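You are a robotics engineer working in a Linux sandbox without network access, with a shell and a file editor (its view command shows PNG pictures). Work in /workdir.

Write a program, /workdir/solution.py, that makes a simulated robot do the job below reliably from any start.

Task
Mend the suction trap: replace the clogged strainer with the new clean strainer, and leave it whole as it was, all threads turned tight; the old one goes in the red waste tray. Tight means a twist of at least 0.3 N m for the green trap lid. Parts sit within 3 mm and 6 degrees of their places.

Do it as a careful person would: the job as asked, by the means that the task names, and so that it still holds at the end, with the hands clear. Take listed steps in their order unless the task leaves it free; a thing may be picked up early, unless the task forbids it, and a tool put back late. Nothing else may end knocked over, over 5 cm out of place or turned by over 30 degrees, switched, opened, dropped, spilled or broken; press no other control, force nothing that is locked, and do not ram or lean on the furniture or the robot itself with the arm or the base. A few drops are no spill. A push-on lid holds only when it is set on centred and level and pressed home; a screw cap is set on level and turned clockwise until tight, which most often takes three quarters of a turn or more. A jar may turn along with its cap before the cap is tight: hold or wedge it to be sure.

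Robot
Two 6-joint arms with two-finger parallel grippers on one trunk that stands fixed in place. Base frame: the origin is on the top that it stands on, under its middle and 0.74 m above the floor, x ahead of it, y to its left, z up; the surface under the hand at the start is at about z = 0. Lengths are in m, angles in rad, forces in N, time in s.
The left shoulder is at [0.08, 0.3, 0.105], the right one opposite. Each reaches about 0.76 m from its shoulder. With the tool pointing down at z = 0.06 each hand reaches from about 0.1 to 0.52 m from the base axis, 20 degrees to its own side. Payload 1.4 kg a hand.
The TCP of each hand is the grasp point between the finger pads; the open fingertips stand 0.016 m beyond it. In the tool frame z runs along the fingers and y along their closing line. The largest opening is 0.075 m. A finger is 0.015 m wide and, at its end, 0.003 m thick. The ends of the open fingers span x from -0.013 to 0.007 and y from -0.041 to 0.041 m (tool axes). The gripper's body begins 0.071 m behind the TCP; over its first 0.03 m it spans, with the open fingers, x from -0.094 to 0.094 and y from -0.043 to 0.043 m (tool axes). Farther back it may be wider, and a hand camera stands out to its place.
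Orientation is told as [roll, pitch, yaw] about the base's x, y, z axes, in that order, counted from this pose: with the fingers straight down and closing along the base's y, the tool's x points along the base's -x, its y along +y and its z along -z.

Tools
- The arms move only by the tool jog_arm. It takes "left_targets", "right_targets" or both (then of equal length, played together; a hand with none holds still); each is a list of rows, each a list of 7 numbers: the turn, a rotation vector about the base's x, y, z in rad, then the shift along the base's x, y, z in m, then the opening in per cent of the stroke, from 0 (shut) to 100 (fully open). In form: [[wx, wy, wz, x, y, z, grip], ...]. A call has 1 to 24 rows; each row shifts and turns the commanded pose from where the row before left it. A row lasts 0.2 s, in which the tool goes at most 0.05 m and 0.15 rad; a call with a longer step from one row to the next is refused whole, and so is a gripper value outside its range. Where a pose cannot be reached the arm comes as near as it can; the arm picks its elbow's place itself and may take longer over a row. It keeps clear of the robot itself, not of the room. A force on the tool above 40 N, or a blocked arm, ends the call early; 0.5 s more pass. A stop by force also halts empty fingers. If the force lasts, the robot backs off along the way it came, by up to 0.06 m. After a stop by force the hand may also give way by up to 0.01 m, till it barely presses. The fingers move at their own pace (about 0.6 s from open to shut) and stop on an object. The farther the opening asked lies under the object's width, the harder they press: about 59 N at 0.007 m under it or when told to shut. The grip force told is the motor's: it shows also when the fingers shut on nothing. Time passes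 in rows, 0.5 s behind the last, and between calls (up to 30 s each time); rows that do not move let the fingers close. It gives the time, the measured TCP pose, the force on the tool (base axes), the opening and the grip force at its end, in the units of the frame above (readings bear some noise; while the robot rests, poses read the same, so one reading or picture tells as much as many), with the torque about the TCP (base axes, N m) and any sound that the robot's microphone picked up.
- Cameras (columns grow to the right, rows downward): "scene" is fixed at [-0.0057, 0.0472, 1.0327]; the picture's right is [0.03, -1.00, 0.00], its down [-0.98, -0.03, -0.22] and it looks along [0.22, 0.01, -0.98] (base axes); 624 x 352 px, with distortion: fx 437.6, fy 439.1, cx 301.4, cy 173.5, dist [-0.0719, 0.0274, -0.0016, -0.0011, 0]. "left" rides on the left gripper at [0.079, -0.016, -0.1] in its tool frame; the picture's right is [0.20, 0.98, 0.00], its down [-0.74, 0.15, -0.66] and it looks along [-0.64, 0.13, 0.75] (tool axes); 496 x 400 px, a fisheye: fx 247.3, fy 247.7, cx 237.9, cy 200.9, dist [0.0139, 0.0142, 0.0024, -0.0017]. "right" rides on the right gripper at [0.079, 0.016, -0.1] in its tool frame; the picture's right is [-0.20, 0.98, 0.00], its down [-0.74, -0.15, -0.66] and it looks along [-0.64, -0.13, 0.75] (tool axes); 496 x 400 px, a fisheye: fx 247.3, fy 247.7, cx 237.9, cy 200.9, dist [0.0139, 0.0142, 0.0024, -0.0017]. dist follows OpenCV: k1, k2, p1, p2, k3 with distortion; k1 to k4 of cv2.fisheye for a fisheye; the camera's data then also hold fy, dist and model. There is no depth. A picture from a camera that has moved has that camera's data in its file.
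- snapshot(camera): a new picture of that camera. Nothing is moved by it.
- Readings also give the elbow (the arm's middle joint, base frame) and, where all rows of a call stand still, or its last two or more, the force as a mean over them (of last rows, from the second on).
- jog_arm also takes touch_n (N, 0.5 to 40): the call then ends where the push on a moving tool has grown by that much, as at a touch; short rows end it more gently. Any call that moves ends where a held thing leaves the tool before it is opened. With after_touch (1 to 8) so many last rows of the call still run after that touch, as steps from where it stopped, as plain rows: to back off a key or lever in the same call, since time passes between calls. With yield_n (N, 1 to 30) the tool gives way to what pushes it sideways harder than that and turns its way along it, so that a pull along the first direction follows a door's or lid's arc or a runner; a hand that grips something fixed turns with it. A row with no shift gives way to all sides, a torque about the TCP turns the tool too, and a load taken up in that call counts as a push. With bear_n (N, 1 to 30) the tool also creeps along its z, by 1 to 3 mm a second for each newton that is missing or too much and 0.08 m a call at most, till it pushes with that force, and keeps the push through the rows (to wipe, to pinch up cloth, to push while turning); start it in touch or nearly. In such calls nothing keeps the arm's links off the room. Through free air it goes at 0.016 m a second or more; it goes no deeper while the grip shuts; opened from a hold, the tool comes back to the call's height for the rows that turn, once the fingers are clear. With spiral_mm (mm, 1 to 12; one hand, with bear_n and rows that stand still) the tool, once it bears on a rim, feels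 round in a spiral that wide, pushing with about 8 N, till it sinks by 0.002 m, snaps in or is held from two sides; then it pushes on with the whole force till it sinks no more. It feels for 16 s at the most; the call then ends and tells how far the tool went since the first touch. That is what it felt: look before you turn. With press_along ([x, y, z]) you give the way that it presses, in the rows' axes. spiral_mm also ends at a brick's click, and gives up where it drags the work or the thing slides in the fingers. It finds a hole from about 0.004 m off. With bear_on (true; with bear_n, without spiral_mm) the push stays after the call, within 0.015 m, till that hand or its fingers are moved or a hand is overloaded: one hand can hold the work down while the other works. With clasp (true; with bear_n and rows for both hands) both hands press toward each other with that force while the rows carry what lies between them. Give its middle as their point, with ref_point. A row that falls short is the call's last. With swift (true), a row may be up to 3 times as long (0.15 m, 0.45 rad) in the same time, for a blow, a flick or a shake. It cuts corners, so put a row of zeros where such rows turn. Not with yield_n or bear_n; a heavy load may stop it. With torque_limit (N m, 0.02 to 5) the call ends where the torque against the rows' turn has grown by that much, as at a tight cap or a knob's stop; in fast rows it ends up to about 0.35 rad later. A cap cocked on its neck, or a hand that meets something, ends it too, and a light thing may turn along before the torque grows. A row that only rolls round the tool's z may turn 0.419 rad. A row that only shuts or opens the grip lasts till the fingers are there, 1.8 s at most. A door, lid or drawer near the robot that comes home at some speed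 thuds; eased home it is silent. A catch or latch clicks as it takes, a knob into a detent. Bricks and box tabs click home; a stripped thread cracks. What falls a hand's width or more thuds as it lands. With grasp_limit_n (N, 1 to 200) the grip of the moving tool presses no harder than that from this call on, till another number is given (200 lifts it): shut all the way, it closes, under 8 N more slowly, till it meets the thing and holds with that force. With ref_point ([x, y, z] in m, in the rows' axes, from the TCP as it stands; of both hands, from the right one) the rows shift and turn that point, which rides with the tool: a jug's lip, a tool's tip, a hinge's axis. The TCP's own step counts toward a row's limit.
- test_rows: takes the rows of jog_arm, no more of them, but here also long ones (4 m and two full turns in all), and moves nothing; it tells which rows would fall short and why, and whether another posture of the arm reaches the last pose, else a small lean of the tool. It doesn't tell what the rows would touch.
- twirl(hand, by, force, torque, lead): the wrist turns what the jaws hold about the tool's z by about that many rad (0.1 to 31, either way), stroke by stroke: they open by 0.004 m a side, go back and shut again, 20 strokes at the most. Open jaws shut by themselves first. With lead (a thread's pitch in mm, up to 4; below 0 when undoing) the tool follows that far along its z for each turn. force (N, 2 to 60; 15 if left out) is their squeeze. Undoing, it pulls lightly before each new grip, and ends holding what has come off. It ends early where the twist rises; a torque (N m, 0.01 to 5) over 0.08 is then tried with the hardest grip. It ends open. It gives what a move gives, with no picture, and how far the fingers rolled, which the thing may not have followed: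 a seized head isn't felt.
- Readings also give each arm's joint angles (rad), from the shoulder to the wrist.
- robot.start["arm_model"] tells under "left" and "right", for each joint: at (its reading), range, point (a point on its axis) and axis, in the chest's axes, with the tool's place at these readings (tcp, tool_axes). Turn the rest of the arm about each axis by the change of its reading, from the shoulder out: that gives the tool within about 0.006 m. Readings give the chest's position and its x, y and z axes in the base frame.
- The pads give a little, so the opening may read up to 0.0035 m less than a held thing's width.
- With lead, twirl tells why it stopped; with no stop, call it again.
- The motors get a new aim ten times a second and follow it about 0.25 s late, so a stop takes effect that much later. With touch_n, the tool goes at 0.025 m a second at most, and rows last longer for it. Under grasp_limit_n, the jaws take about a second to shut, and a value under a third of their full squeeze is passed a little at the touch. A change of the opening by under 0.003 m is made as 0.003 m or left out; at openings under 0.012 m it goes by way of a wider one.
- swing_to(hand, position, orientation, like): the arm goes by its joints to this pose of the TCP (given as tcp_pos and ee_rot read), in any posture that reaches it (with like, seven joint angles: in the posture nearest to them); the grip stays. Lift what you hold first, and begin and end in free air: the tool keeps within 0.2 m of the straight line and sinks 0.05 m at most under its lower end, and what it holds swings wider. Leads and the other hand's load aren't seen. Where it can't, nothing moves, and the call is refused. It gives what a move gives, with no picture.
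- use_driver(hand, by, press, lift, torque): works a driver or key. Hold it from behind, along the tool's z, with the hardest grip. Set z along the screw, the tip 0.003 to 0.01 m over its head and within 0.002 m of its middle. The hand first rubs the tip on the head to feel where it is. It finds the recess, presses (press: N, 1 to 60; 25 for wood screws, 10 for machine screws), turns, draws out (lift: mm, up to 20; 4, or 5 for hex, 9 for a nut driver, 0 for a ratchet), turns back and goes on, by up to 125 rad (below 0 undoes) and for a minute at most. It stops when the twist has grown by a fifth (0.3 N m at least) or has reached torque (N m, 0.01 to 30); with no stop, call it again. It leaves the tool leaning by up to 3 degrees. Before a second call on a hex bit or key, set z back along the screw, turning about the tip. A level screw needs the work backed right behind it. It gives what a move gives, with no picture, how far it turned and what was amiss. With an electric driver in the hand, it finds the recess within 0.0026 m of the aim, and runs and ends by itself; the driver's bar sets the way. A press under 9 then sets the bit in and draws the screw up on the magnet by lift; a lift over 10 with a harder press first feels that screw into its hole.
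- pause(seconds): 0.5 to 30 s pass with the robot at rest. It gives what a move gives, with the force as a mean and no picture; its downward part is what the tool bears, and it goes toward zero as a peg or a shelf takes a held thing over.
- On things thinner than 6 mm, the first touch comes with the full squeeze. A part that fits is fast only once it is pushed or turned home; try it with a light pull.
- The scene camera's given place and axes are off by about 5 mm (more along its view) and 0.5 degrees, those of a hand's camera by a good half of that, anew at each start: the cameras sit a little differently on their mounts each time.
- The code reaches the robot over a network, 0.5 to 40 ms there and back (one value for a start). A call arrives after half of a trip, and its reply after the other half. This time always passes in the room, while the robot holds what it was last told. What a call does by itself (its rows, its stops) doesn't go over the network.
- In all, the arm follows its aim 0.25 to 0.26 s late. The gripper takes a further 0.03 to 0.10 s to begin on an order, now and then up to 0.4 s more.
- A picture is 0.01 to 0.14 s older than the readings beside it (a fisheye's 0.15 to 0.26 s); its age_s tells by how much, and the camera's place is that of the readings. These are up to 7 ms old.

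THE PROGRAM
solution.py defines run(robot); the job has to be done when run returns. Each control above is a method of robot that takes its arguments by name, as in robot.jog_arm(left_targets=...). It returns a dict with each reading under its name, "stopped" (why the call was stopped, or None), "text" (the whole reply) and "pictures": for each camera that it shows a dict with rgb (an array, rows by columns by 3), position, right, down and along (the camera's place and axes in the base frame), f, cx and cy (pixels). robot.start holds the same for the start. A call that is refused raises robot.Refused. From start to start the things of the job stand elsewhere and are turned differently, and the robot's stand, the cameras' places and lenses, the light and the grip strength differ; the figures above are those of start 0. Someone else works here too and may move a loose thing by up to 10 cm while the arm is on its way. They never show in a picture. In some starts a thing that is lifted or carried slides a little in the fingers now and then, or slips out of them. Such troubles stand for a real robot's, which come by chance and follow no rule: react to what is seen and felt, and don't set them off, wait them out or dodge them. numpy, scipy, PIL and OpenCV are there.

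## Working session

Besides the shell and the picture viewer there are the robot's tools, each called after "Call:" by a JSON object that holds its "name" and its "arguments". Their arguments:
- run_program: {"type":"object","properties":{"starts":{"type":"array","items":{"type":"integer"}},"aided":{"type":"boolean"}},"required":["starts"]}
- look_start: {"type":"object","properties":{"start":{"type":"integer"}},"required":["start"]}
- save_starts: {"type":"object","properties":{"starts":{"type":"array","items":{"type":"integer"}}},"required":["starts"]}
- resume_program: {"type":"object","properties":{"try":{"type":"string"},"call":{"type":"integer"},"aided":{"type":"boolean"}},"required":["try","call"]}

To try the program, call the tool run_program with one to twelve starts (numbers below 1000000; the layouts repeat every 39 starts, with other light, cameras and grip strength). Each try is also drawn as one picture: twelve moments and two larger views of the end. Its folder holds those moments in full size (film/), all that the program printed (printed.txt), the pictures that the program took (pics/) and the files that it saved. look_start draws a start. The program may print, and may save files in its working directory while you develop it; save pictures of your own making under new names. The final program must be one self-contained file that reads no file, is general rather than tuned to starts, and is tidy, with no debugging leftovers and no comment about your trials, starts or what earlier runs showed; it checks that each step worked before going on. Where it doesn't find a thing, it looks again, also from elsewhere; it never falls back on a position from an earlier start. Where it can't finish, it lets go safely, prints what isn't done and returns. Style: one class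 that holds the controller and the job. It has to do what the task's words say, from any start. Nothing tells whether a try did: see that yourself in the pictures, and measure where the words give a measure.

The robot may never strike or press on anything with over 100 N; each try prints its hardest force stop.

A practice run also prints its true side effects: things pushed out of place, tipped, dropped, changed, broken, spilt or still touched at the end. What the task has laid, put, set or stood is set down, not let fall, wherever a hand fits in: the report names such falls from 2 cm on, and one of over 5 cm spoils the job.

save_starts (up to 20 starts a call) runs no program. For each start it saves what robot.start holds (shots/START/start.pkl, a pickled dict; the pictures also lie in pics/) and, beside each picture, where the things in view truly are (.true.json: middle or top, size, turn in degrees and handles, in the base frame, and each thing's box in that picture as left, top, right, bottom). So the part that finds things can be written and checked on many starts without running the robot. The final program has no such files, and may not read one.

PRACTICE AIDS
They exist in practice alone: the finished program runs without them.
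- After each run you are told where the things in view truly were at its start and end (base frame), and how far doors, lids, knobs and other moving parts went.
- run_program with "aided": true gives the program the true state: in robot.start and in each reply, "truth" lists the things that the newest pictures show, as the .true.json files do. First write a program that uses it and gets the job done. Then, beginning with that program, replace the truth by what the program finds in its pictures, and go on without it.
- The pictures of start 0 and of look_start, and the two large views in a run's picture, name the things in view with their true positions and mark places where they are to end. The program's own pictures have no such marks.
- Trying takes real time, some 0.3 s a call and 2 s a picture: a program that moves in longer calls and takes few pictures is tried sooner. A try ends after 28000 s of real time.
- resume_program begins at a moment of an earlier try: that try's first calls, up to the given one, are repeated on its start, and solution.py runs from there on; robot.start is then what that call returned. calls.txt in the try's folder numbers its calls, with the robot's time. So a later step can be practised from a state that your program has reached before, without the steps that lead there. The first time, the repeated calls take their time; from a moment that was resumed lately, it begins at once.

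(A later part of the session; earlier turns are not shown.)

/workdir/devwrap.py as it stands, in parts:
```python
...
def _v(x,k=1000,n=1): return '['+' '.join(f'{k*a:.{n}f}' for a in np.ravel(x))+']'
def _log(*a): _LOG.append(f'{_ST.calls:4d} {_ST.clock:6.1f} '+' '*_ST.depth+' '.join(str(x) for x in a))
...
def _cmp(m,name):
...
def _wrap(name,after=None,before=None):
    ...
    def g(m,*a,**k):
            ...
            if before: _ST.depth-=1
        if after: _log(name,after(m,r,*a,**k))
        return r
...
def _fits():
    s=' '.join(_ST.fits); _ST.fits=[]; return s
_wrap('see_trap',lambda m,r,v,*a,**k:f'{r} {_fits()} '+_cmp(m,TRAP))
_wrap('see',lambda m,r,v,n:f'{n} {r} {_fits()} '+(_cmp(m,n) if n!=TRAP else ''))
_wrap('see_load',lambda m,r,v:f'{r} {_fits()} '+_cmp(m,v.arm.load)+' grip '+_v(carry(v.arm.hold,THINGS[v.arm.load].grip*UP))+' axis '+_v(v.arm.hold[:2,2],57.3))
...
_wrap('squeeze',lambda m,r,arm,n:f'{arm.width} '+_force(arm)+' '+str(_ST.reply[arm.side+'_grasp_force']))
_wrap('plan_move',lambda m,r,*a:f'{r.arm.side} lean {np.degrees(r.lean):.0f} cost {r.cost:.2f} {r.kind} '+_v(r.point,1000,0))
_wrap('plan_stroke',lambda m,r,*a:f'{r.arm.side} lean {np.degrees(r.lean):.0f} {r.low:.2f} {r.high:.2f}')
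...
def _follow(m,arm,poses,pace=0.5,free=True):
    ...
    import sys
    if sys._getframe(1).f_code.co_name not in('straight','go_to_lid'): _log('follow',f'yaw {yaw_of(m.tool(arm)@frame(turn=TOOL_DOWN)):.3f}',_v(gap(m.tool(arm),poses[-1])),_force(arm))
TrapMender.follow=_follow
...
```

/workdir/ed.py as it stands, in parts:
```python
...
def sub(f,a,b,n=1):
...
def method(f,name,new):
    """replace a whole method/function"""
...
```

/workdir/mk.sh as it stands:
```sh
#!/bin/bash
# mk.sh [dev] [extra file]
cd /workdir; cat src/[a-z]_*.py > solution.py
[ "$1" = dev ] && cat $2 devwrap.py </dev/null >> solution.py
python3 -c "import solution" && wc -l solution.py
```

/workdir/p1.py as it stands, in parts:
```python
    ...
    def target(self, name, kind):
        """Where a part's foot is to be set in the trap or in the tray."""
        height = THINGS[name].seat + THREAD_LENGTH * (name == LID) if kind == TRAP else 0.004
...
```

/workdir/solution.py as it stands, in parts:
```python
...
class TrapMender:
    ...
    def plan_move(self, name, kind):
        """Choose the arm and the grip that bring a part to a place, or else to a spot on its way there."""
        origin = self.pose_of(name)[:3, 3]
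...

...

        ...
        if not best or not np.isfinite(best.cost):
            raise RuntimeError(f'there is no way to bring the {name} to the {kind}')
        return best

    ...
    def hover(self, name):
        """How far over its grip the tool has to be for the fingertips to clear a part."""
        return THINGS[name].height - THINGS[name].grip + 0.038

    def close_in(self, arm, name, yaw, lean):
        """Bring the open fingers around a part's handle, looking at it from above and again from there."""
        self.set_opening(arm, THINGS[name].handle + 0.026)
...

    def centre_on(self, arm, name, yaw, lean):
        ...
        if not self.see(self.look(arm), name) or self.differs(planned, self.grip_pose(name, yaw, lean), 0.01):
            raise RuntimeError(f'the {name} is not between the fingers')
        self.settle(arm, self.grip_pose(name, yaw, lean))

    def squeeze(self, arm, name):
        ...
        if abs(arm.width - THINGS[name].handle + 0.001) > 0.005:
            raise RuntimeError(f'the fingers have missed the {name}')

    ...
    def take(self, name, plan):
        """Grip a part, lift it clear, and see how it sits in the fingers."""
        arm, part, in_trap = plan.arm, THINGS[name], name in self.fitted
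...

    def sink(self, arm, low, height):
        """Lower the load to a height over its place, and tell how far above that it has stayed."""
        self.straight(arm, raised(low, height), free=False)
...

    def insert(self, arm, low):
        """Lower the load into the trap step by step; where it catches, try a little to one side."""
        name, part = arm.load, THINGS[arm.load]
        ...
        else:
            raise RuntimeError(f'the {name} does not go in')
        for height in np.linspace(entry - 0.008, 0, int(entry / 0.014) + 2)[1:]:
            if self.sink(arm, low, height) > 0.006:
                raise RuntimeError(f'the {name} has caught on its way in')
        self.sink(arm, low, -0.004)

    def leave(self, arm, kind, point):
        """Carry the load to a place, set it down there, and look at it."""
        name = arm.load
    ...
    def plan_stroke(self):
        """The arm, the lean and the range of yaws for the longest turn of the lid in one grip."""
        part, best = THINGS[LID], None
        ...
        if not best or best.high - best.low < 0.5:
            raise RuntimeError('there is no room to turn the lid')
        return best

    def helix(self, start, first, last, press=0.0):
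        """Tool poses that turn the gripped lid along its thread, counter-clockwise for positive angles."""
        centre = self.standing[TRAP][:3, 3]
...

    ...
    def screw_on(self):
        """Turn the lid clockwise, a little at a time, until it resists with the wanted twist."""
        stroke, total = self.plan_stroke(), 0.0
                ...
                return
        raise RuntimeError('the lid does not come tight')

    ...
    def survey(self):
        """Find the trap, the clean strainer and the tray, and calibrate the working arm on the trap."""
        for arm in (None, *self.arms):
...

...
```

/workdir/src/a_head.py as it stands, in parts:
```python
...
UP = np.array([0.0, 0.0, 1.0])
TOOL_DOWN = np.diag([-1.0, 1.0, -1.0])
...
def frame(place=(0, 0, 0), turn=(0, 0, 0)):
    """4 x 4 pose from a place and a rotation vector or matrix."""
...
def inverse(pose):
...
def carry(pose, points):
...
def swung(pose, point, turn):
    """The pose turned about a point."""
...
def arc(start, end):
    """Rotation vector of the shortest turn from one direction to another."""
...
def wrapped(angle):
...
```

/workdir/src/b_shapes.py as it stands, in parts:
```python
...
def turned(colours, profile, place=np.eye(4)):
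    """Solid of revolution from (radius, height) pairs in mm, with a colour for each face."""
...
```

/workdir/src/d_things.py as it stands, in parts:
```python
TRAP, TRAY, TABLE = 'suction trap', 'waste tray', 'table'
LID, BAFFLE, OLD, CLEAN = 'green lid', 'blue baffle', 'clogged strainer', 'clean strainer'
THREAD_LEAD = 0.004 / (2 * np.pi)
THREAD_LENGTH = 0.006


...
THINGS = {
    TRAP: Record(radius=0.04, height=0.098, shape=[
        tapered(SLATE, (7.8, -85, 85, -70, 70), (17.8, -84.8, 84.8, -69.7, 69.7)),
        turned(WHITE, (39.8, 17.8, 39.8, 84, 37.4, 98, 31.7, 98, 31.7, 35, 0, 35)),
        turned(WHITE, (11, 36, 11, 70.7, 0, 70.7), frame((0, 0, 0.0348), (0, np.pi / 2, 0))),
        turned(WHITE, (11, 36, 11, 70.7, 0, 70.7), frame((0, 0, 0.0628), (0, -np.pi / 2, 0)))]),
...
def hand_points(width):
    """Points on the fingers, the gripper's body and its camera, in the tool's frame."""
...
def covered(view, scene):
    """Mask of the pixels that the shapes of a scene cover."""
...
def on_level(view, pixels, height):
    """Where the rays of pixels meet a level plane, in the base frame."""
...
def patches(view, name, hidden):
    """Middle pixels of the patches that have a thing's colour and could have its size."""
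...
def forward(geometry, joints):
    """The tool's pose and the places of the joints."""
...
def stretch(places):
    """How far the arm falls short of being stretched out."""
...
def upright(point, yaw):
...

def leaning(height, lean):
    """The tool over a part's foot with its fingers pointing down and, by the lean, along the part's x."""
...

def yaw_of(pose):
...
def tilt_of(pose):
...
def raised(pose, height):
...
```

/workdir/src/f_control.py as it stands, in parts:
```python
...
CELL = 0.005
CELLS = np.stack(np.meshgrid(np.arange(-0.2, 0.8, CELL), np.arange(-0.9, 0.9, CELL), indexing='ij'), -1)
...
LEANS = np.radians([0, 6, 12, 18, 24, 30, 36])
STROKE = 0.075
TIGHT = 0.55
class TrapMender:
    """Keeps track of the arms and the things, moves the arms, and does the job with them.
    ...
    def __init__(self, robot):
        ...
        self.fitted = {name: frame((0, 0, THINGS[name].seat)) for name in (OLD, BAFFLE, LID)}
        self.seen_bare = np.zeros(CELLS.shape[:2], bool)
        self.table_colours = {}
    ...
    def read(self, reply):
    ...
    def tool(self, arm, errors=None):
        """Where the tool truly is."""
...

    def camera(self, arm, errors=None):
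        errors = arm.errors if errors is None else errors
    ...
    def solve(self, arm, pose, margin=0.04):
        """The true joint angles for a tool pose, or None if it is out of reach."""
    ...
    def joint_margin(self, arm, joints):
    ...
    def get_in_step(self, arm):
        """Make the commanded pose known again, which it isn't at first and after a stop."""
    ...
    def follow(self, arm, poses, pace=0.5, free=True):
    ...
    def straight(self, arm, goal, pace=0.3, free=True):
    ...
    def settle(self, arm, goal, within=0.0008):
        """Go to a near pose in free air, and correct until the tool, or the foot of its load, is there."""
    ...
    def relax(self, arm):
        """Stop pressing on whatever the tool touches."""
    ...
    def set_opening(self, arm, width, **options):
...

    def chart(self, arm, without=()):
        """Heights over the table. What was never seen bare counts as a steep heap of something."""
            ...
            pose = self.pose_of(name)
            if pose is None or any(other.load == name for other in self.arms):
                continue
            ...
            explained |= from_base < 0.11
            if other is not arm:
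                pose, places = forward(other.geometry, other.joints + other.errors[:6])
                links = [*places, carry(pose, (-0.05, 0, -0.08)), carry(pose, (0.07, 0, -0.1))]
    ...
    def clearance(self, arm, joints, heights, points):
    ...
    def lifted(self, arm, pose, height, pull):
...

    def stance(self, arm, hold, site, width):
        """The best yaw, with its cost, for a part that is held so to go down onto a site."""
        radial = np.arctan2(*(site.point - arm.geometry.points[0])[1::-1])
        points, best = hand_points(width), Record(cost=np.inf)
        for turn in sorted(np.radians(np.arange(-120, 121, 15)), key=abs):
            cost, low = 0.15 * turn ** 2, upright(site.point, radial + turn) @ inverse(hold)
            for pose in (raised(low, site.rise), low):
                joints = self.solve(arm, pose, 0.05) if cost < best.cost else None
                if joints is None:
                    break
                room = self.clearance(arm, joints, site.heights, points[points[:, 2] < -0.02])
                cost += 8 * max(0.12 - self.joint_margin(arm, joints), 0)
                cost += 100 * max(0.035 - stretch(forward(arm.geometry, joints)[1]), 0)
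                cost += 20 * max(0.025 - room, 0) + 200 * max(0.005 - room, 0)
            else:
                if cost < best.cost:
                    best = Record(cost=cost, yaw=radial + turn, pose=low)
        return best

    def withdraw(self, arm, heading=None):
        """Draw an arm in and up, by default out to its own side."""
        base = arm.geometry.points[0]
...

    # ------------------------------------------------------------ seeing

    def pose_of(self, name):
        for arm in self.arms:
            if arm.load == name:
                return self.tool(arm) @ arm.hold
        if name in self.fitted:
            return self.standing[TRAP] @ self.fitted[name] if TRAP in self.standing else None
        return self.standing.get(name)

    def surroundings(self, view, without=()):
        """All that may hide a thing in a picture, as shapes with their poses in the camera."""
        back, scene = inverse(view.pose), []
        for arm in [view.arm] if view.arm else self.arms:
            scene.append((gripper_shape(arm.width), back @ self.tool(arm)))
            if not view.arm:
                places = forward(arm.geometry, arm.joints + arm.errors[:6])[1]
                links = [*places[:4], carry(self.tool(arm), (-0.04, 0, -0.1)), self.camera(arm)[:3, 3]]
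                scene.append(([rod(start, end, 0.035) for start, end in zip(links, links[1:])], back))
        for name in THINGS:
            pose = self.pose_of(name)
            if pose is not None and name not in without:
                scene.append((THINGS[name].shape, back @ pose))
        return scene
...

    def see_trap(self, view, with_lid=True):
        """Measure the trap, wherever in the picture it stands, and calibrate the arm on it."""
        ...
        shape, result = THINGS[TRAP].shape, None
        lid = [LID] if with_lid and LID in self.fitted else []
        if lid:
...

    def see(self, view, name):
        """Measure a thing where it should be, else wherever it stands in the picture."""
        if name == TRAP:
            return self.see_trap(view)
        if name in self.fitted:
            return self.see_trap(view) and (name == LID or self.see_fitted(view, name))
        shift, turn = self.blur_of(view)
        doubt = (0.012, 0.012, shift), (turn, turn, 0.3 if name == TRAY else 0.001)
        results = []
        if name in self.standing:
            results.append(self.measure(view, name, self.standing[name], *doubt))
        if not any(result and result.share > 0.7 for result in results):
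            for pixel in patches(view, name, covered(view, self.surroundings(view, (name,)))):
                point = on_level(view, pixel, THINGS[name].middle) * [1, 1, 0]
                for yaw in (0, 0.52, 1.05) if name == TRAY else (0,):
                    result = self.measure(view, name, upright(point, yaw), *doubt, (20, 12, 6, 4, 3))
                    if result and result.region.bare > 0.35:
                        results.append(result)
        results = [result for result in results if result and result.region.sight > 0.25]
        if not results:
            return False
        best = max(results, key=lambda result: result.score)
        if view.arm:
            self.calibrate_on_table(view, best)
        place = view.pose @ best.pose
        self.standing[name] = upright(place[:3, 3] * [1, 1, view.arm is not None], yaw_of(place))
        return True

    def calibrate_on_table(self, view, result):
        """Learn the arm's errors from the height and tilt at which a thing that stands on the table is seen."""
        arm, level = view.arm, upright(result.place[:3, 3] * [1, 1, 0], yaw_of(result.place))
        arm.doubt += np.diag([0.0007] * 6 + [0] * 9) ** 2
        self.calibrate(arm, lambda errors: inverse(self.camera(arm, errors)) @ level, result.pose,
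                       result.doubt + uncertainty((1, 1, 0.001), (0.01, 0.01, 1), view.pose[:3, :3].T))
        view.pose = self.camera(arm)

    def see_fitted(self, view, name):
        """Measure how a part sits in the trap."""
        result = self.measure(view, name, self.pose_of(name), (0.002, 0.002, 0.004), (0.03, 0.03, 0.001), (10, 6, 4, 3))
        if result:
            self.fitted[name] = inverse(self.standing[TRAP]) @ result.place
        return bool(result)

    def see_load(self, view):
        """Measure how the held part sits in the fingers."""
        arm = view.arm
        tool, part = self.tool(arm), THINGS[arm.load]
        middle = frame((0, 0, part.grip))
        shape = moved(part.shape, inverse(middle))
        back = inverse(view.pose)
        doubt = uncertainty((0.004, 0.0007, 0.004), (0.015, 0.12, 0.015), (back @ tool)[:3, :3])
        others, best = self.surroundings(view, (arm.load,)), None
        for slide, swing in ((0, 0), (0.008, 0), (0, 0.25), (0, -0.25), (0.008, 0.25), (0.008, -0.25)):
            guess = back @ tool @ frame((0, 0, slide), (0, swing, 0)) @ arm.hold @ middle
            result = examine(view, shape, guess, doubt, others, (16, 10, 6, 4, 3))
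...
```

```bash
cd /workdir && grep -v "settle\|PIC" runs/012_start26/log.txt | cut -c1-170 | sed -n '1,200p' | grep -v "^  File\|^    " | head -90
```

```text
   0    0.0 survey 
   1    0.0  see_trap True 0.88/0.78/1.00 0.87/0.79/1.00 x x x x at [402 51 0] tilt 0.0 err [12.0 -1.4 0.0] ttilt 0 yaw 58.0/-121.0
   1    0.0  see suction trap True  
   1    0.0  see clean strainer True 0.64/0.84/1.00 x at [150 23 -0] tilt 0.0 err [14.7 4.4 -0.5] ttilt 0 rel [2.7 5.9 -0.5]
   1    0.0  see waste tray False  -
   2    0.0  see waste tray False  -
   3    0.0  see waste tray False  -
   5    3.8  withdraw left
   6    6.4   travel left to [253 406 190] miss [-0.2 -1.6 -0.3 -7.3 -5.6 9.2] room [84.6 36.5 36.5]
   8    8.5  withdraw right
   9   12.2   travel right to [253 -405 190] miss [0.7 1.4 3.0 -0.9 -17.1 1.6] room [86.9 19.6 19.6]
  10   12.2  find waste tray
  11   12.2   see waste tray False  -
  11   12.2   withdraw left
  12   16.3    travel left to [253 195 190] miss [1.2 2.2 0.3 12.8 -5.3 -20.5] room [50.4 50.4 60.3]
  13   16.3   see waste tray True 0.93/0.92/1.00 x 0.92/0.93/0.99 at [256 -209 -3] tilt 0.0 err [-8.6 -29.9 -2.6] ttilt 0 rel [-20.6 -28.5 -2.6]
  13   16.3  plan_stroke left lean 18 -1.85 0.59
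  14   19.8  travel left to [378 68 180] miss [-2.0 1.9 -1.7 9.8 13.0 -1.6] room [58.5 35.3 35.3]
  15   19.8  see_trap True 0.79/0.82/1.00 0.97/0.86/1.00 at [387 54 0] tilt 0.0 err [-2.6 2.4 -0.0] ttilt 0 yaw -118.5/-121.0
  16   23.8  travel left to [384 84 180] miss [0.4 -1.0 5.7 -15.1 -17.1 -2.3] room [31.3 31.3 32.9]
  17   23.8  see_trap True 0.78/0.88/1.00 at [387 55 0] tilt 0.0 err [-2.5 2.8 0.0] ttilt 0 yaw -118.5/-121.0
  19   30.1  travel left to [358 50 180] miss [-0.7 -0.4 -2.9 6.4 9.1 11.5] room [28.0 28.0 32.9]
  20   30.1  see_trap True 0.98/0.86/1.00 at [389 56 0] tilt 0.0 err [-1.4 4.4 -0.0] ttilt 0 yaw -119.5/-121.0
  20   30.1 unscrew 
  20   30.1  plan_stroke left lean 12 -2.03 0.76
  22   34.9  travel left to [389 56 166] miss [0.2 0.2 -0.7 2.5 2.4 -9.0] room [34.7 21.2 21.2]
  23   34.9  see_trap True 0.97/0.87/0.98 at [388 57 0] tilt 0.0 err [-1.9 5.0 0.0] ttilt 0 yaw -119.4/-121.0
  23   34.9  see green lid True  at [388 57 85] tilt 0.0 err [-1.9 5.0 -0.5] ttilt 0 rel [0.0 0.0 -0.5]
  26   38.2  see_trap True 0.96/0.87/0.99 at [388 57 0] tilt 0.0 err [-2.2 5.2 0.0] ttilt 0 yaw -119.3/-121.0
  26   38.2  see green lid True  at [388 57 85] tilt 0.0 err [-2.2 5.2 -0.5] ttilt 0 rel [0.0 0.0 -0.5]
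  34   50.2  see_trap True 0.84/0.91/0.91 at [387 57 0] tilt 0.0 err [-2.5 5.4 0.0] ttilt 0 yaw -119.6/-121.0
  34   50.2  see green lid True  at [387 57 85] tilt 0.0 err [-2.5 5.4 -0.5] ttilt 0 rel [0.0 0.0 -0.5]
  37   55.0  squeeze 0.0432 F[6 -4 3] M[-0.03 0.03 -0.01] 35.6
  40   68.3  follow yaw 0.750 [1.3 -0.4 2.0 3.1 -11.1 10.1] F[-7 5 1] M[-0.23 -0.11 -0.12]
  46   81.2  see_trap True 0.86/0.91/0.91 at [387 57 0] tilt 0.0 err [-2.8 5.2 0.0] ttilt 0 yaw -119.6/-121.0
  46   81.2  see green lid True  at [387 57 87] tilt 0.0 err [-2.8 5.2 -0.7] ttilt 0 rel [0.0 0.0 -0.7]
  53   90.2  squeeze 0.0427 F[4 -3 4] M[0.06 0.03 0.00] 34.2
  56  103.4  follow yaw 0.754 [-1.4 -2.5 0.4 -7.1 5.5 7.6] F[-7 5 -1] M[-0.02 0.00 -0.09]
  62  116.4  see_trap True 0.83/0.91/0.91 at [387 57 0] tilt 0.0 err [-3.0 5.3 0.0] ttilt 0 yaw -119.6/-121.0
  62  116.4  see green lid True  at [387 57 89] tilt 0.0 err [-3.0 5.3 0.0] ttilt 0 rel [0.0 0.0 0.0]
  69  124.9  squeeze 0.043 F[2 0 0] M[0.09 0.20 0.01] 34.5
  72  138.2  follow yaw 0.748 [-1.6 -2.1 0.1 -0.4 3.2 10.8] F[-5 3 1] M[-0.23 -0.23 -0.13]
  78  149.3  see_trap True 0.89/0.88/0.93 at [387 57 0] tilt 0.0 err [-2.8 5.2 0.0] ttilt 0 yaw -119.7/-121.0
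  78  149.3  see green lid True  at [387 57 90] tilt 0.0 err [-2.8 5.2 -0.2] ttilt 0 rel [0.0 0.0 -0.2]
  85  158.1  squeeze 0.043 F[-2 3 2] M[0.02 -0.02 -0.03] 34.2
  87  166.4  follow yaw 0.202 [-0.3 -0.2 0.0 -3.3 -4.1 -3.3] F[-6 6 -5] M[-0.05 0.01 -0.05]
  90  170.8 move green lid table
  90  170.8  plan_move left lean 18 cost 0.98 table [245 145 0]
  90  170.8  take green lid 
  92  176.5   travel left to [387 57 172] miss [1.8 -0.3 0.3 -1.7 -8.1 0.5] room [33.2 21.1 21.1]
  93  176.5   see_trap True 0.99/0.86/0.90 at [388 58 0] tilt 0.0 err [-2.1 5.6 0.0] ttilt 0 yaw -119.8/-121.0
  93  176.5   see green lid True  at [388 58 91] tilt 0.0 err [-2.1 5.6 -0.5] ttilt 0 rel [0.0 0.0 -0.5]
  96  179.8   see_trap True 0.95/0.85/0.93 at [388 58 0] tilt 0.0 err [-2.1 5.9 0.0] ttilt 0 yaw -119.9/-121.0
  96  179.8   see green lid True  at [388 58 91] tilt 0.0 err [-2.1 5.9 -0.5] ttilt 0 rel [0.0 0.0 -0.5]
  99  184.0   squeeze 0.0427 F[5 -2 2] M[0.00 0.00 -0.08] 35.1
 102  187.3   see_load True 0.70/0.92/0.95 0.71/0.92/0.95 0.71/0.92/0.95 0.73/0.92/0.95 0.72/0.92/0.95 0.73/0.92/0.95 at [384 60 130] tilt 1.8 err [-4.2 6.1 -0.4] ttilt 1
 102  187.3  leave left table
 103  191.0   travel left to [246 144 89] miss [-0.6 -0.1 -2.1 -4.6 8.0 -3.0] room [16.8 16.8 50.0]
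 104  191.0   see_load True 0.87/0.91/0.95 at [246 145 52] tilt 2.6 err [-5.7 -0.4 3.8] ttilt 2 rel [-3.6 -6.2 3.8] grip [-0.6 -0.1 -1.1] axis [-17.8 -0.2]
 106  194.9   sink -4 above 6.6 xy [-0.9 -0.4] F[-3 2 12] M[0.34 -0.17 0.08]
 110  199.3   see green lid True 0.95/0.96/1.00 at [242 148 2] tilt 0.0 err [-7.8 2.9 1.2] ttilt 0 rel [-5.7 -3.0 1.2]
 110  199.3 move blue baffle table
 110  199.3  plan_move left lean 12 cost 0.89 table [465 210 0]
 110  199.3  take blue baffle 
 112  204.3   travel left to [388 58 157] miss [-1.8 -2.0 2.1 -0.8 -4.6 -2.3] room [26.6 21.2 21.2]
 113  204.3   see_trap True 1.00/0.79/0.80 at [387 60 0] tilt 0.0 err [-2.8 7.6 0.0] ttilt 0 yaw -119.7/-121.0
 113  204.3   see blue baffle True 0.70/0.88/0.88 at [387 60 86] tilt 0.7 err [-3.2 7.0 0.9] ttilt 0 rel [-0.4 -0.6 0.9]
 117  209.0   see_trap True 0.92/0.79/0.81 at [388 59 0] tilt 0.0 err [-2.4 6.9 0.0] ttilt 0 yaw -119.7/-121.0
 117  209.0   see blue baffle True 0.66/0.79/0.83 at [387 59 86] tilt 0.3 err [-3.0 6.1 0.9] ttilt 0 rel [-0.5 -0.8 0.9]
 121  214.8   squeeze 0.0221 F[-4 1 -0] M[0.00 -0.02 -0.02] 21.9
 124  218.1   see_load True 0.98/0.92/0.90 at [386 59 126] tilt 1.8 err [-4.7 7.1 1.9] ttilt 0 rel [-2.3 0.2 1.9] grip [1.0 -0.1 -1.6] axis [-10.2 -0.2]
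 124  218.1  leave left table
 125  222.4   travel left to [466 210 73] miss [1.4 0.5 2.6 -2.7 -9.4 10.6] room [22.7 22.7 50.0]
 126  222.4   see_load True 0.98/0.91/0.90 at [463 210 48] tilt 1.1 err [-9.4 12.5 1.6] ttilt 2 rel [-7.0 5.6 1.6] grip [0.8 -0.1 -1.8] axis [-10.7 -0.2]
 128  226.0   sink -4 above 4.9 xy [-0.5 -0.3] F[3 -2 7] M[0.15 0.15 -0.02]
 132  230.6   see blue baffle True 1.00/0.91/1.00 at [463 210 2] tilt 0.0 err [-10.6 13.5 2.1] ttilt 0 rel [-8.2 6.6 2.1]
 132  230.6 move clogged strainer waste tray
 132  230.6  plan_move left lean 36 cost 0.75 waste tray [256 -209 1]
 132  230.6  take clogged strainer 
 134  235.4   travel left to [388 59 152] miss [-0.8 -1.6 -1.0 2.3 -0.1 -12.2] room [32.3 21.8 21.8]
 135  235.4   see_trap True 0.87/0.74/0.50 at [388 59 0] tilt 0.0 err [-2.1 6.6 0.0] ttilt 0 yaw -119.5/-121.0
 135  235.4   see clogged strainer True 0.88/0.82/0.42 at [389 58 36] tilt 1.4 err [-4.2 7.5 0.6] ttilt 0 rel [-2.1 0.9 0.6]
 138  238.9   see_trap True 0.65/0.71/0.77 at [388 59 0] tilt 0.0 err [-2.0 6.8 0.0] ttilt 0 yaw -119.5/-121.0
 138  238.9   see clogged strainer True 0.74/0.72/0.20 at [389 58 34] tilt 1.8 err [-3.7 7.5 -1.5] ttilt 0 rel [-1.8 0.7 -1.5]
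 141  243.8   squeeze 0.013 F[-0 -0 3] M[0.02 0.01 0.00] 24.5
 144  248.1   see_load True 0.56/0.75/0.97 0.56/0.75/0.97 0.52/0.73/0.97 0.52/0.76/0.97 x 0.51/0.78/0.98 at [389 59 111] tilt 1.3 err [-0.8 6.9 -0.8] ttilt 1 rel [1.1 0.1
 144  248.1  leave left waste tray
 145  252.5   travel left to [255 -206 122] miss [0.6 -1.1 -4.0 3.9 2.6 -3.9] room [18.1 17.2 23.4]
 146  252.5   see_load True 0.68/0.81/0.97 0.68/0.81/0.97 0.66/0.81/0.97 0.68/0.81/0.97 0.66/0.81/0.97 0.68/0.81/0.97 at [256 -208 55] tilt 0.4 err [5.0 -2.2 4.7] ttilt 0
 146  252.5   see waste tray True x 0.83/0.99/0.56 x 0.84/0.99/0.56 at [268 -178 2] tilt 0.0 err [3.2 0.9 2.1] ttilt 0 rel [5.2 -5.9 2.1]
```

```bash
cd /workdir && cp -r src src_v1 && cat > p2.py <<'E'
from ed import *
sub('f','''        self.seen_bare = np.zeros''','''        self.screwed_on, self.tight = THREAD_ANGLE, False
        self.dropped = {}
        self.seen_bare = np.zeros''')
sub('d','''THREAD_LENGTH = 0.006
''','''THREAD_ANGLE = 3 * np.pi
''')
sub('f','''    def camera(self, arm, errors=None):''','''    def holder(self, name):
        return next((arm for arm in self.arms if arm.load == name), None)

    def camera(self, arm, errors=None):''')
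sub('f','if pose is None or any(other.load == name for other in self.arms):','if pose is None or self.holder(name):')
method('f','pose_of','''
    def pose_of(self, name):
        if self.holder(name):
            return self.tool(self.holder(name)) @ self.holder(name).hold
        if name in self.fitted:
            return self.standing[TRAP] @ self.fitted[name] if TRAP in self.standing else None
        return self.standing.get(name)

    def forget(self, name):
        self.fitted.pop(name, None)
        self.standing.pop(name, None)

    def note(self, name, pose):
        """Record where a thing is: in the trap, or by itself."""
        self.forget(name)
        inside = inverse(self.standing[TRAP]) @ pose if TRAP in self.standing else np.eye(4)
        if name in PARTS and np.hypot(*inside[:2, 3]) < 0.03 and inside[2, 3] > 0.028:
            self.fitted[name] = inside
        else:
            self.standing[name] = pose
''')
sub('d','''THREAD_LEAD =''','''PARTS = (OLD, CLEAN, BAFFLE, LID)
THREAD_LEAD =''')
method('f','site','''
    def site(self, arm, name, kind, pose):
        """A place where a part is taken or left, with the free way that it needs above it."""
        part = THINGS[name]
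        rise = max(part.entry - part.seat + 0.014, 0.045) if kind == TRAP else 0.05
        return Record(pose=pose, rise=rise, heights=self.chart(arm, PARTS if kind == TRAP and name == LID else (name,)))
''')
method('f','stance','''
    def stance(self, arm, hold, site, width):
        """The best yaw about its own axis, with the cost, for a part that is held so to go down onto a site."""
        radial = np.arctan2(*(site.pose[:3, 3] - arm.geometry.points[0])[1::-1])
        points, best = hand_points(width), Record(cost=np.inf)
        for turn in sorted(np.radians(np.arange(-180, 180, 15)), key=abs):
            low = axial(site.pose, radial + turn) @ inverse(hold)
            cost = 6 * abs(low[2, 1]) * tilt_of(site.pose)
            for pose in (raised(low, site.rise), low):
                joints = self.solve(arm, pose, 0.05) if cost < best.cost else None
                if joints is None:
                    break
                room = self.clearance(arm, joints, site.heights, points[points[:, 2] < -0.02])
                cost += 0.08 * joints[5] ** 2 + 8 * max(0.12 - self.joint_margin(arm, joints), 0)
                cost += 100 * max(0.03 - stretch(forward(arm.geometry, joints)[1]), 0)
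                cost += 20 * max(0.025 - room, 0) + 200 * max(0.005 - room, 0)
            else:
                if cost < best.cost:
                    best = Record(cost=cost, yaw=radial + turn, pose=low)
        return best
''')
sub('d','''def leaning(height, lean):''','''def axial(pose, yaw):
    """The pose with the same place and z axis, but with a given yaw about that axis."""
    return frame(pose[:3, 3], arc(UP, pose[:3, 2])) @ frame(turn=(0, 0, yaw))


def leaning(height, lean):''')
sub('f','lid = [LID] if with_lid and LID in self.fitted else []','lid = self.screwed_on > 1')
sub('f','def see_trap(self, view, with_lid=True):','def see_trap(self, view):')
method('f','see','''
    def see(self, view, name):
        """Measure a thing where it should be, else wherever it is in the picture."""
        if name == TRAP:
            return self.see_trap(view)
        if name in self.fitted:
            return self.see_trap(view) and self.see_fitted(view, name)
        results = [self.see_near(view, name, self.standing[name])] if name in self.standing else []
        if not any(result and result.share > 0.7 for result in results):
            for pixel in patches(view, name, covered(view, self.surroundings(view, (name,)))):
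                point = on_level(view, pixel, THINGS[name].middle) * [1, 1, 0]
                for yaw in (0, 0.52, 1.05) if name == TRAY else (0,):
                    result = self.see_near(view, name, upright(point, yaw))
                    if result and result.region.bare > 0.35:
                        results.append(result)
        best = max(filter(None, results), key=lambda result: result.score, default=None)
        if not best:
            return False
        if view.arm:
            if best.place[2, 3] < 0.01 or not view.arm.calibrated:
                self.calibrate_on_table(view, best, 0.004 * (name in PARTS and self.in_tray(best.place)))
            place = view.pose @ best.pose
            self.standing[name] = upright(place[:3, 3], yaw_of(place))
        elif name not in self.standing or self.differs(self.standing[name], best.place, 0.028):
            self.standing[name] = upright(best.place[:3, 3] * [1, 1, 0], yaw_of(best.place))
        return True

    def see_near(self, view, name, pose):
        """Fit a thing that stands near a pose, but not where another one is known to be."""
        shift, turn = self.blur_of(view)
        result = self.measure(view, name, pose, (0.012, 0.012, shift), (turn, turn, 0.3 if name == TRAY else 0.001),
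                              (20, 12, 6, 4, 3))
        if not result or result.region.sight < 0.25:
            return None
        others = [self.pose_of(other) for other in PARTS if other != name and name != TRAY]
        return result if all(other is None or self.differs(other, result.place, 0.04) for other in others) else None

    def in_tray(self, pose):
        return TRAY in self.standing and np.all(np.abs(carry(inverse(self.standing[TRAY]), pose[:3, 3])) < [0.03, 0.03, 0.015])
''')
sub('f','def calibrate_on_table(self, view, result):','def calibrate_on_table(self, view, result, height):')
sub('f','arm, level = view.arm, upright(result.place[:3, 3] * [1, 1, 0], yaw_of(result.place))','arm, level = view.arm, upright((*result.place[:2, 3], height), yaw_of(result.place))')
method('f','see_fitted','''
    def see_fitted(self, view, name):
        """Measure how a part sits in the trap. A lid that is screwed on can only be higher or lower."""
        play = 0.1 if name == LID and self.screwed_on > 1 else 1
        result = self.measure(view, name, self.pose_of(name), (0.003 * play, 0.003 * play, 0.004),
                              (0.04 * play, 0.04 * play, 0.001), (10, 6, 4, 3))
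        if result:
            self.fitted[name] = inverse(self.standing[TRAP]) @ result.place
        return bool(result)

    def check(self, view, name):
        """Measure a thing that has to be in the picture; if it isn't, its place counts as unknown."""
        if name in self.fitted:
            self.check(view, TRAP)
        if not (self.see_fitted(view, name) if name in self.fitted else self.see(view, name)):
            self.forget(name)
            raise RuntimeError(f'the {name} is not where it should be')
''')
sub('f','''        if name in self.fitted:
            return self.see_trap(view) and self.see_fitted(view, name)
''','')
E
python3 p2.py && cat > src/g_job.py <<'E'

    # ------------------------------------------------------------ planning a move

    def target(self, name, kind):
        """Where a part's foot is to be set in the trap or in the tray."""
        if kind == TRAY:
            return frame(self.standing[TRAY][:3, 3] + 0.004 * UP)
        if name == BAFFLE and CLEAN in self.fitted:
            stem = carry(self.pose_of(CLEAN), THINGS[CLEAN].height * UP)
            return frame((*(0.6 * stem[:2] + 0.4 * self.standing[TRAP][:2, 3]), THINGS[name].seat))
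        return frame(self.standing[TRAP][:3, 3] + (THINGS[name].seat + THREAD_ANGLE * THREAD_LEAD * (name == LID)) * UP)

    def parking_spots(self, name, near):
        """Roomy spots of bare table for a part with their costs, the best first."""
        bare = self.seen_bare & (self.chart(self.arms[0], (name,), arms=False) < 0.001)
        room = CELL * cv2.distanceTransform(bare.astype(np.uint8), cv2.DIST_L2, 5) - THINGS[name].radius
        reach = np.min([np.linalg.norm(CELLS - arm.geometry.points[0, :2], axis=2) for arm in self.arms], 0)
        cost = np.linalg.norm(CELLS - near[:2], axis=2) + 5 * np.maximum(0.04 - room, 0)
        cost += 2 * np.maximum(0.2 - np.minimum(reach, np.linalg.norm(CELLS, axis=2)), 0)
        cost[(room < 0.003) | (reach > 0.46) | (CELLS[..., 0] < 0.03)] = np.inf
        spots = []
        while len(spots) < 12 and np.isfinite(cost.min()):
            cell = np.unravel_index(cost.argmin(), cost.shape)
            spots.append((frame((*CELLS[cell], 0)), 4 * cost[cell]))
            cost[np.linalg.norm(CELLS - CELLS[cell], axis=2) < 0.05] = np.inf
        return spots

    def stances(self, name, kind, pose, grips):
        """The best stance at a place for each of some grips."""
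        sites = {arm.side: self.site(arm, name, kind, pose) for arm in self.arms}
        return [self.stance(grip.arm, grip.hold, sites[grip.arm.side], THINGS[name].handle + 0.026) for grip in grips]

    def plan_move(self, name, kind):
        """Choose the arm and the grip that bring a part to a place, or else to a spot on its way there."""
        pose, holder = self.pose_of(name), self.holder(name)
        fresh = [Record(arm=arm, lean=lean, hold=inverse(leaning(THINGS[name].grip, lean)), cost=lean + 1.0 * number)
                 for number, arm in enumerate(self.arms) for lean in LEANS]
        grips = [Record(arm=holder, hold=holder.hold, cost=0)] if holder else fresh
        starts = [Record(cost=0)] if holder else self.stances(name, TRAP if name in self.fitted else TABLE, pose, grips)

        def cheapest(grips, here, there):
            return min((Record(cost=grip.cost + start.cost + end.cost, grip=grip, start=start, end=end)
                        for grip, start, end in zip(grips, here, there)), key=lambda plan: plan.cost)

        plans, near = [], pose[:3, 3]
        if kind != TABLE:
            goal = self.target(name, kind)
            plans.append(cheapest(grips, starts, self.stances(name, kind, goal, grips)))
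            plans[0].kind, plans[0].goal = kind, goal
            near = (near + goal[:3, 3]) / 2
        if not plans or plans[0].cost > 2:
            ends = self.stances(name, kind, goal, fresh) if plans else None
            for spot, cost in self.parking_spots(name, near):
                plan = cheapest(grips, starts, self.stances(name, TABLE, spot, grips))
                plan.kind, plan.goal = TABLE, spot
                plan.cost += cost + (cheapest(fresh, self.stances(name, TABLE, spot, fresh), ends).cost if ends else 0)
                plans.append(plan)
        best = min(plans, key=lambda plan: plan.cost, default=None)
        if not best or not np.isfinite(best.cost):
            raise RuntimeError(f'there is no way to bring the {name} to the {kind}')
        return best

    # ------------------------------------------------------------ taking and leaving parts

    def grip_pose(self, name, yaw, lean):
        pose = self.pose_of(name)
        if tilt_of(pose) < 0.12:
            return upright(carry(pose, THINGS[name].grip * UP), yaw) @ leaning(0, lean)
        return axial(pose, yaw) @ leaning(THINGS[name].grip, lean)

    def hover(self, name):
        """How far over its grip the tool has to be for the fingertips to clear a part."""
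        return THINGS[name].height - THINGS[name].grip + 0.038

    def close_in(self, arm, name, yaw, lean):
        """Bring the open fingers around a part's handle, looking at it from above and again from there."""
        self.set_opening(arm, THINGS[name].handle + 0.026)
        planned = self.grip_pose(name, yaw, lean)
        self.travel(arm, raised(planned, self.hover(name)))
        self.check(self.look(arm), name)
        pose = self.grip_pose(name, yaw, lean)
        if self.differs(planned, pose, 0.025, 0.2):
            raise RuntimeError(f'the {name} is elsewhere than planned')
        self.settle(arm, raised(pose, self.hover(name) - 0.012), 0.002)
        self.straight(arm, raised(pose, 0.002))
        self.centre_on(arm, name, yaw, lean)

    def centre_on(self, arm, name, yaw, lean):
        planned = self.grip_pose(name, yaw, lean)
        self.check(self.look(arm), name)
        if self.differs(planned, self.grip_pose(name, yaw, lean), 0.01):
            raise RuntimeError(f'the {name} is not between the fingers')
        self.settle(arm, self.grip_pose(name, yaw, lean))

    def squeeze(self, arm, name):
        self.set_opening(arm, 0, grasp_limit_n=THINGS[name].squeeze)
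        if not self.grips(arm, name):
            raise RuntimeError(f'the fingers have missed the {name}')

    @staticmethod
    def grips(arm, name):
        return abs(arm.width - THINGS[name].handle + 0.001) < 0.005

    def let_go(self, arm, name):
        self.relax(arm)
        self.set_opening(arm, THINGS[name].handle + 0.022)

    def take(self, name, plan):
        """Grip a part, lift it clear, and see how it sits in the fingers."""
        arm, part, in_trap = plan.grip.arm, THINGS[name], name in self.fitted
        self.make_way(arm)
        self.close_in(arm, name, plan.start.yaw, plan.grip.lean)
        self.squeeze(arm, name)
        start, pose = self.tool(arm), self.pose_of(name)
        hold = inverse(start) @ self.grip_pose(name, plan.start.yaw, 0) @ inverse(leaning(part.grip, 0))
        hold[1, 3] -= carry(hold, part.grip * UP)[1]
        if in_trap and name == LID:
            self.straight(arm, raised(start, 0.011), free=False)
            if self.tool(arm)[2, 3] < start[2, 3] + 0.006:
                self.straight(arm, start, free=False)
                self.screwed_on = 2.0
                raise RuntimeError('the lid is still on its thread')
        self.forget(name)
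        arm.load, arm.hold = name, hold
        self.straight(arm, raised(start, max(part.entry - pose[2, 3], 0) + 0.012 if in_trap else 0.03), free=False)
        self.check_load(self.look(arm))

    def check_load(self, view):
        if not self.grips(view.arm, view.arm.load) or not self.see_load(view):
            raise RuntimeError(f'the {view.arm.load} is not seen in the fingers')

    def sink(self, arm, low, height):
        """Lower the load to a height over its place, and tell how far above that it has stayed."""
        self.straight(arm, raised(low, height), free=False)
        return carry(self.tool(arm), arm.hold[:3, 3])[2] - carry(low, arm.hold[:3, 3])[2] - height

    def insert(self, arm, low):
        """Lower the load into the trap step by step; where it catches, try a little to one side."""
        name, part = arm.load, THINGS[arm.load]
        entry = part.entry - carry(low, arm.hold[:3, 3])[2]
        angles = np.arange(12) * 2.4
        for aside in [np.zeros(3), *(np.c_[np.cos(angles), np.sin(angles), 0 * angles].T * np.linspace(0.001, 0.003, 12)).T]:
            self.settle(arm, frame(aside) @ raised(low, entry + 0.004), 0.0006)
            if self.sink(arm, frame(aside) @ low, entry - 0.008) < 0.004:
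                break
            self.straight(arm, raised(low, entry + 0.005), free=False)
        else:
            raise RuntimeError(f'the {name} does not go in')
        for height in np.linspace(entry - 0.008, 0, int(entry / 0.014) + 2)[1:]:
            if self.sink(arm, low, height) > 0.006:
                raise RuntimeError(f'the {name} has caught on its way in')
        self.sink(arm, low, -0.004)

    def leave(self, name, plan):
        """Carry the load to a place, set it down there, and look at it."""
        arm, kind, low = plan.grip.arm, plan.kind, plan.end.pose
        goal, rise = plan.goal, self.site(arm, name, kind, plan.goal).rise
        self.travel(arm, raised(low, rise))
        for _ in range(3):
            view = self.look(arm)
            self.check_load(view)
            if kind != TABLE:
                self.check(view, kind)
                goal = self.target(name, kind)
            low, before = axial(goal, plan.end.yaw) @ inverse(arm.hold), low
            if self.differs(plan.end.pose, low, 0.025, 0.15):
                raise RuntimeError(f'the {name} needs another way to the {kind}')
            if not self.differs(before, low, 0.0015 if kind == TRAP else 0.006, 0.02 if kind == TRAP else 0.06):
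                break
            self.settle(arm, raised(low, rise - 0.006), 0.0015)
        if kind == TRAP:
            self.insert(arm, low)
        else:
            self.straight(arm, raised(low, 0.006))
            for depth in np.arange(0.004, 0.025, 0.004):
                if self.sink(arm, low, -depth) > 0.003:
                    break
        pose = upright(self.pose_of(name)[:3, 3], 0)
        self.let_go(arm, name)
        arm.load = None
        self.note(name, pose)
        self.straight(arm, raised(self.tool(arm), self.hover(name)))
        self.check(self.look(arm), name)

    def is_at(self, name, kind):
        if kind == TRAP:
            pose = self.fitted.get(name)
            return pose is not None and pose[2, 3] < self.target(name, TRAP)[2, 3] + 0.004 and tilt_of(pose) < 0.1
        return name in self.standing and self.in_tray(self.standing[name])

    def move(self, name, kind):
        """Bring a part to the trap, the tray or a free spot on the table, or at least nearer to it."""
        if not self.holder(name):
            self.take(name, self.plan_move(name, kind))
        self.leave(name, self.plan_move(name, kind))

    # ------------------------------------------------------------ the thread

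    def plan_stroke(self):
        """The arm, the lean and the range of yaws for the longest turn of the lid in one grip."""
        part, best = THINGS[LID], None
        points = hand_points(part.handle + 0.026)
        points = points[points[:, 2] < -0.02]
        foot = self.standing[TRAP][:3, 3] + part.seat * UP
        for number, arm in enumerate(self.arms):
            heights = self.site(arm, LID, TRAP, frame(foot)).heights
            yaws = np.arctan2(*(foot - arm.geometry.points[0])[1::-1]) + np.radians(np.arange(-90, 91, 10))
            for lean in LEANS[:5]:
                fine = []
                for yaw in yaws:
                    low = upright(foot, yaw) @ leaning(part.grip, lean)
                    joints = [self.solve(arm, raised(low, height), 0.07) for height in (-0.004, 0.016)]
                    fine.append(all(j is not None and self.clearance(arm, j, heights, points) > 0.015 for j in joints))
                for first, after in np.flatnonzero(np.diff(np.r_[0, fine, 0])).reshape(-1, 2):
                    score = min(yaws[after - 1] - yaws[first], 2.6) - 3 * lean - number
                    if not best or score > best.score:
                        best = Record(score=score, arm=arm, lean=lean, low=yaws[first], high=yaws[after - 1])
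        if not best or best.high - best.low < 0.5:
            raise RuntimeError('there is no room to turn the lid')
        return best

    def helix(self, start, first, last, press=0.0):
        """Tool poses that turn the gripped lid along its thread, counter-clockwise for positive angles."""
        centre = self.standing[TRAP][:3, 3]
        return [raised(swung(start, centre, angle * UP), angle * THREAD_LEAD - press)
                for angle in np.linspace(first, last, int(abs(last - first) / 0.05) + 2)[1:]]

    def grip_lid(self, stroke, yaw):
        """Grip the lid's knob at the yaw where a stroke begins."""
        arm, middle = stroke.arm, (stroke.low + stroke.high) / 2
        if self.differs(self.tool(arm), self.grip_pose(LID, 0, 0), 0.012):
            self.make_way(arm)
            site = self.site(arm, LID, TRAP, frame(self.pose_of(LID)[:3, 3]))
            stance = self.stance(arm, inverse(leaning(THINGS[LID].grip, stroke.lean)), site, STROKE)
            self.close_in(arm, LID, np.clip(getattr(stance, 'yaw', middle), stroke.low, stroke.high), stroke.lean)
        now = middle + wrapped(yaw_of(self.tool(arm) @ frame(turn=TOOL_DOWN)) - middle)
        self.straight(arm, raised(self.grip_pose(LID, now, stroke.lean), 0.007))
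        self.follow(arm, [raised(self.grip_pose(LID, angle, stroke.lean), 0.007)
                          for angle in np.linspace(now, yaw, int(abs(yaw - now) / 0.05) + 2)], 1.0)
        self.centre_on(arm, LID, yaw, stroke.lean)
        self.squeeze(arm, LID)
        return self.tool(arm)

    def end_stroke(self, arm, start, angle):
        """Let go of the lid and count how far it has been turned."""
        angle += wrapped(yaw_of(self.tool(arm) @ inverse(start)) - angle)
        self.screwed_on -= angle
        self.fitted[LID][2, 3] = THINGS[LID].seat + THREAD_LEAD * np.clip(THREAD_ANGLE - self.screwed_on, 0, THREAD_ANGLE)
        self.let_go(arm, LID)

    def unscrew(self):
        """Turn the lid counter-clockwise to the end of its thread and a little beyond."""
        stroke = self.plan_stroke()
        arm = stroke.arm
        while self.screwed_on > -0.5:
            angle = min(stroke.high - stroke.low, self.screwed_on + 0.6)
            start = self.grip_lid(stroke, (stroke.low + stroke.high - angle) / 2)
            self.follow(arm, self.helix(start, 0, angle), 0.7, free=False)
            self.end_stroke(arm, start, angle)
        self.screwed_on = 0.0
        self.straight(arm, raised(self.tool(arm), self.hover(LID)))

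    def screw_on(self):
        """Turn the lid clockwise, a little at a time, until it resists with the wanted twist."""
        stroke = self.plan_stroke()
        arm = stroke.arm
        while not self.tight:
            if self.screwed_on > 2 * THREAD_ANGLE:
                raise RuntimeError('the lid does not come tight')
            start, angle = self.grip_lid(stroke, stroke.high), 0.0
            while angle < stroke.high - stroke.low - 0.1 and not self.tight:
                step = 0.12 if arm.twist < 0.25 else 0.03
                self.follow(arm, self.helix(start, -angle, -angle - step, 0.003), free=False)
                angle += step
                self.tight = arm.twist > TIGHT
            self.end_stroke(arm, start, -angle)
        self.straight(arm, raised(self.tool(arm), self.hover(LID)))
        self.check(self.look(arm), LID)

    # ------------------------------------------------------------ the job

    def survey(self):
        """Find the trap, the clean strainer and the tray, and calibrate the working arm on the trap."""
        for arm in (None, *self.arms):
            view = self.look(arm)
            for name in (TRAP, CLEAN, TRAY):
                if name not in self.standing:
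                    self.see(view, name)
        for arm in self.arms:
            self.get_in_step(arm)
            self.play(arm, [self.lifted(arm, self.tool(arm), 0.165, 0.01)])
            self.withdraw(arm)
        self.look()
        if TRAP not in self.standing:
            self.find(TRAP)
        arm = self.plan_stroke().arm
        for turn in (0, -0.8, 0.8):
            point = self.standing[TRAP][:3, 3]
            yaw = np.arctan2(*(point - arm.geometry.points[0])[1::-1]) + turn
            joints = self.lifted(arm, upright(point, yaw) @ frame((-0.03, 0, 0)) @ leaning(0.18, 0.1), 0.18, 0)
            if joints is not None and self.clearance(arm, joints, self.chart(arm), hand_points(STROKE)) > 0.015:
                self.travel(arm, forward(arm.geometry, joints)[0])
                view = self.look(arm)
                if self.see_trap(view):
                    self.see(view, CLEAN)
                    self.see(view, TRAY)

    def still_to_do(self):
        return [(name, kind) for name, kind in zip(PARTS, (TRAY, TRAP, TRAP, TRAP)) if not self.is_at(name, kind)]

    def advance(self):
        """Do the next step that the state of the things calls for."""
        for name in THINGS:
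            if self.pose_of(name) is None:
                self.find(name)
        if not self.still_to_do():
            return self.screw_on()
        name, kind = self.still_to_do()[0]
        if name in self.fitted or kind == TRAP:
            for cover in PARTS[max(PARTS.index(name), 1) + 1:]:
                if cover in self.fitted:
                    name, kind = cover, TABLE
        for arm in self.arms:
            if arm.load not in (None, name):
                name, kind = arm.load, TABLE
        if name == LID and self.screwed_on:
            return self.unscrew()
        self.move(name, kind)

    def recover(self):
        """After a setback: notice a lost load, open the fingers unless they carry something, and rise."""
        for arm in self.arms:
            if arm.load and not self.grips(arm, arm.load):
                self.dropped[arm.load], arm.load = self.pose_of(arm.load)[:3, 3], None
            if not arm.load and not arm.opening:
                self.set_opening(arm, min(arm.width + 0.022, STROKE))
            pose = self.tool(arm)
            if pose[2, 3] < 0.16:
                self.straight(arm, raised(pose, min(0.17 - pose[2, 3], 0.05)), free=False)

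    def mend(self):
        self.survey()
        for _ in range(14):
            try:
                self.advance()
                if self.tight:
                    break
            except RuntimeError as setback:
                print(f'Setback: {setback}.')
                self.recover()
        for arm in self.arms:
            self.withdraw(arm)


def run(robot):
    TrapMender(robot).mend()
E
cat > p3.py <<'E'
from ed import *
sub('f','def chart(self, arm, without=()):','def chart(self, arm, without=(), arms=True):')
sub('f','            if other is not arm:\n','            if arms and other is not arm:\n')
sub('f','heights=self.chart(arm, PARTS if kind == TRAP and name == LID else (name,)))','heights=self.chart(arm, (name,), arms=False))')
sub('f','''    # ------------------------------------------------------------ seeing
''','''    def make_way(self, arm):
        """Take the other arm out of this one's way."""
        for other in self.arms:
            base = other.geometry.points[0]
            if other is not arm and (self.tool(other)[1, 3] - base[1]) * np.sign(base[1]) < 0.05:
                self.withdraw(other)

    # ------------------------------------------------------------ seeing
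''')
E
python3 p3.py && python3 - <<'E'
s=open('/workdir/devwrap.py').read()
s=s.replace("""_wrap('plan_move',lambda m,r,*a:f'{r.arm.side} lean {np.degrees(r.lean):.0f} cost {r.cost:.2f} {r.kind} '+_v(r.point,1000,0))""",
"""_wrap('plan_move',lambda m,r,*a:f'{r.grip.arm.side} lean {np.degrees(getattr(r.grip,"lean",0)):.0f} cost {r.cost:.2f} {r.kind} '+_v(r.goal[:3,3],1000,0))
_wrap('see_fitted',lambda m,r,v,n:f'{n} {r} {_fits()} '+_cmp(m,n)+' in '+_v(m.fitted[n][:3,3]))""")
s=s.replace("'go_to_lid'","'grip_lid'")
s=s.replace("_wrap('see',lambda m,r,v,n:f'{n} {r} {_fits()} '+(_cmp(m,n) if n!=TRAP else ''))","_wrap('see',lambda m,r,v,n:None if n==TRAP else f'{n} {r} {_fits()} '+_cmp(m,n))")
s=s.replace("        if after: _log(name,after(m,r,*a,**k))","        t=after(m,r,*a,**k) if after else None\n        if t is not None: _log(name,t)")
s=s.replace("    s=' '.join(_ST.fits); _ST.fits=[]; return s","    s=sorted(set(_ST.fits),key=lambda x:x.replace('x','0'))[-2:]+([f'({len(_ST.fits)})'] if len(_ST.fits)>1 else []); _ST.fits=[]; return ' '.join(s)")
open('/workdir/devwrap.py','w').write(s)
E
./mk.sh dev
```

```text
1589 solution.py
```

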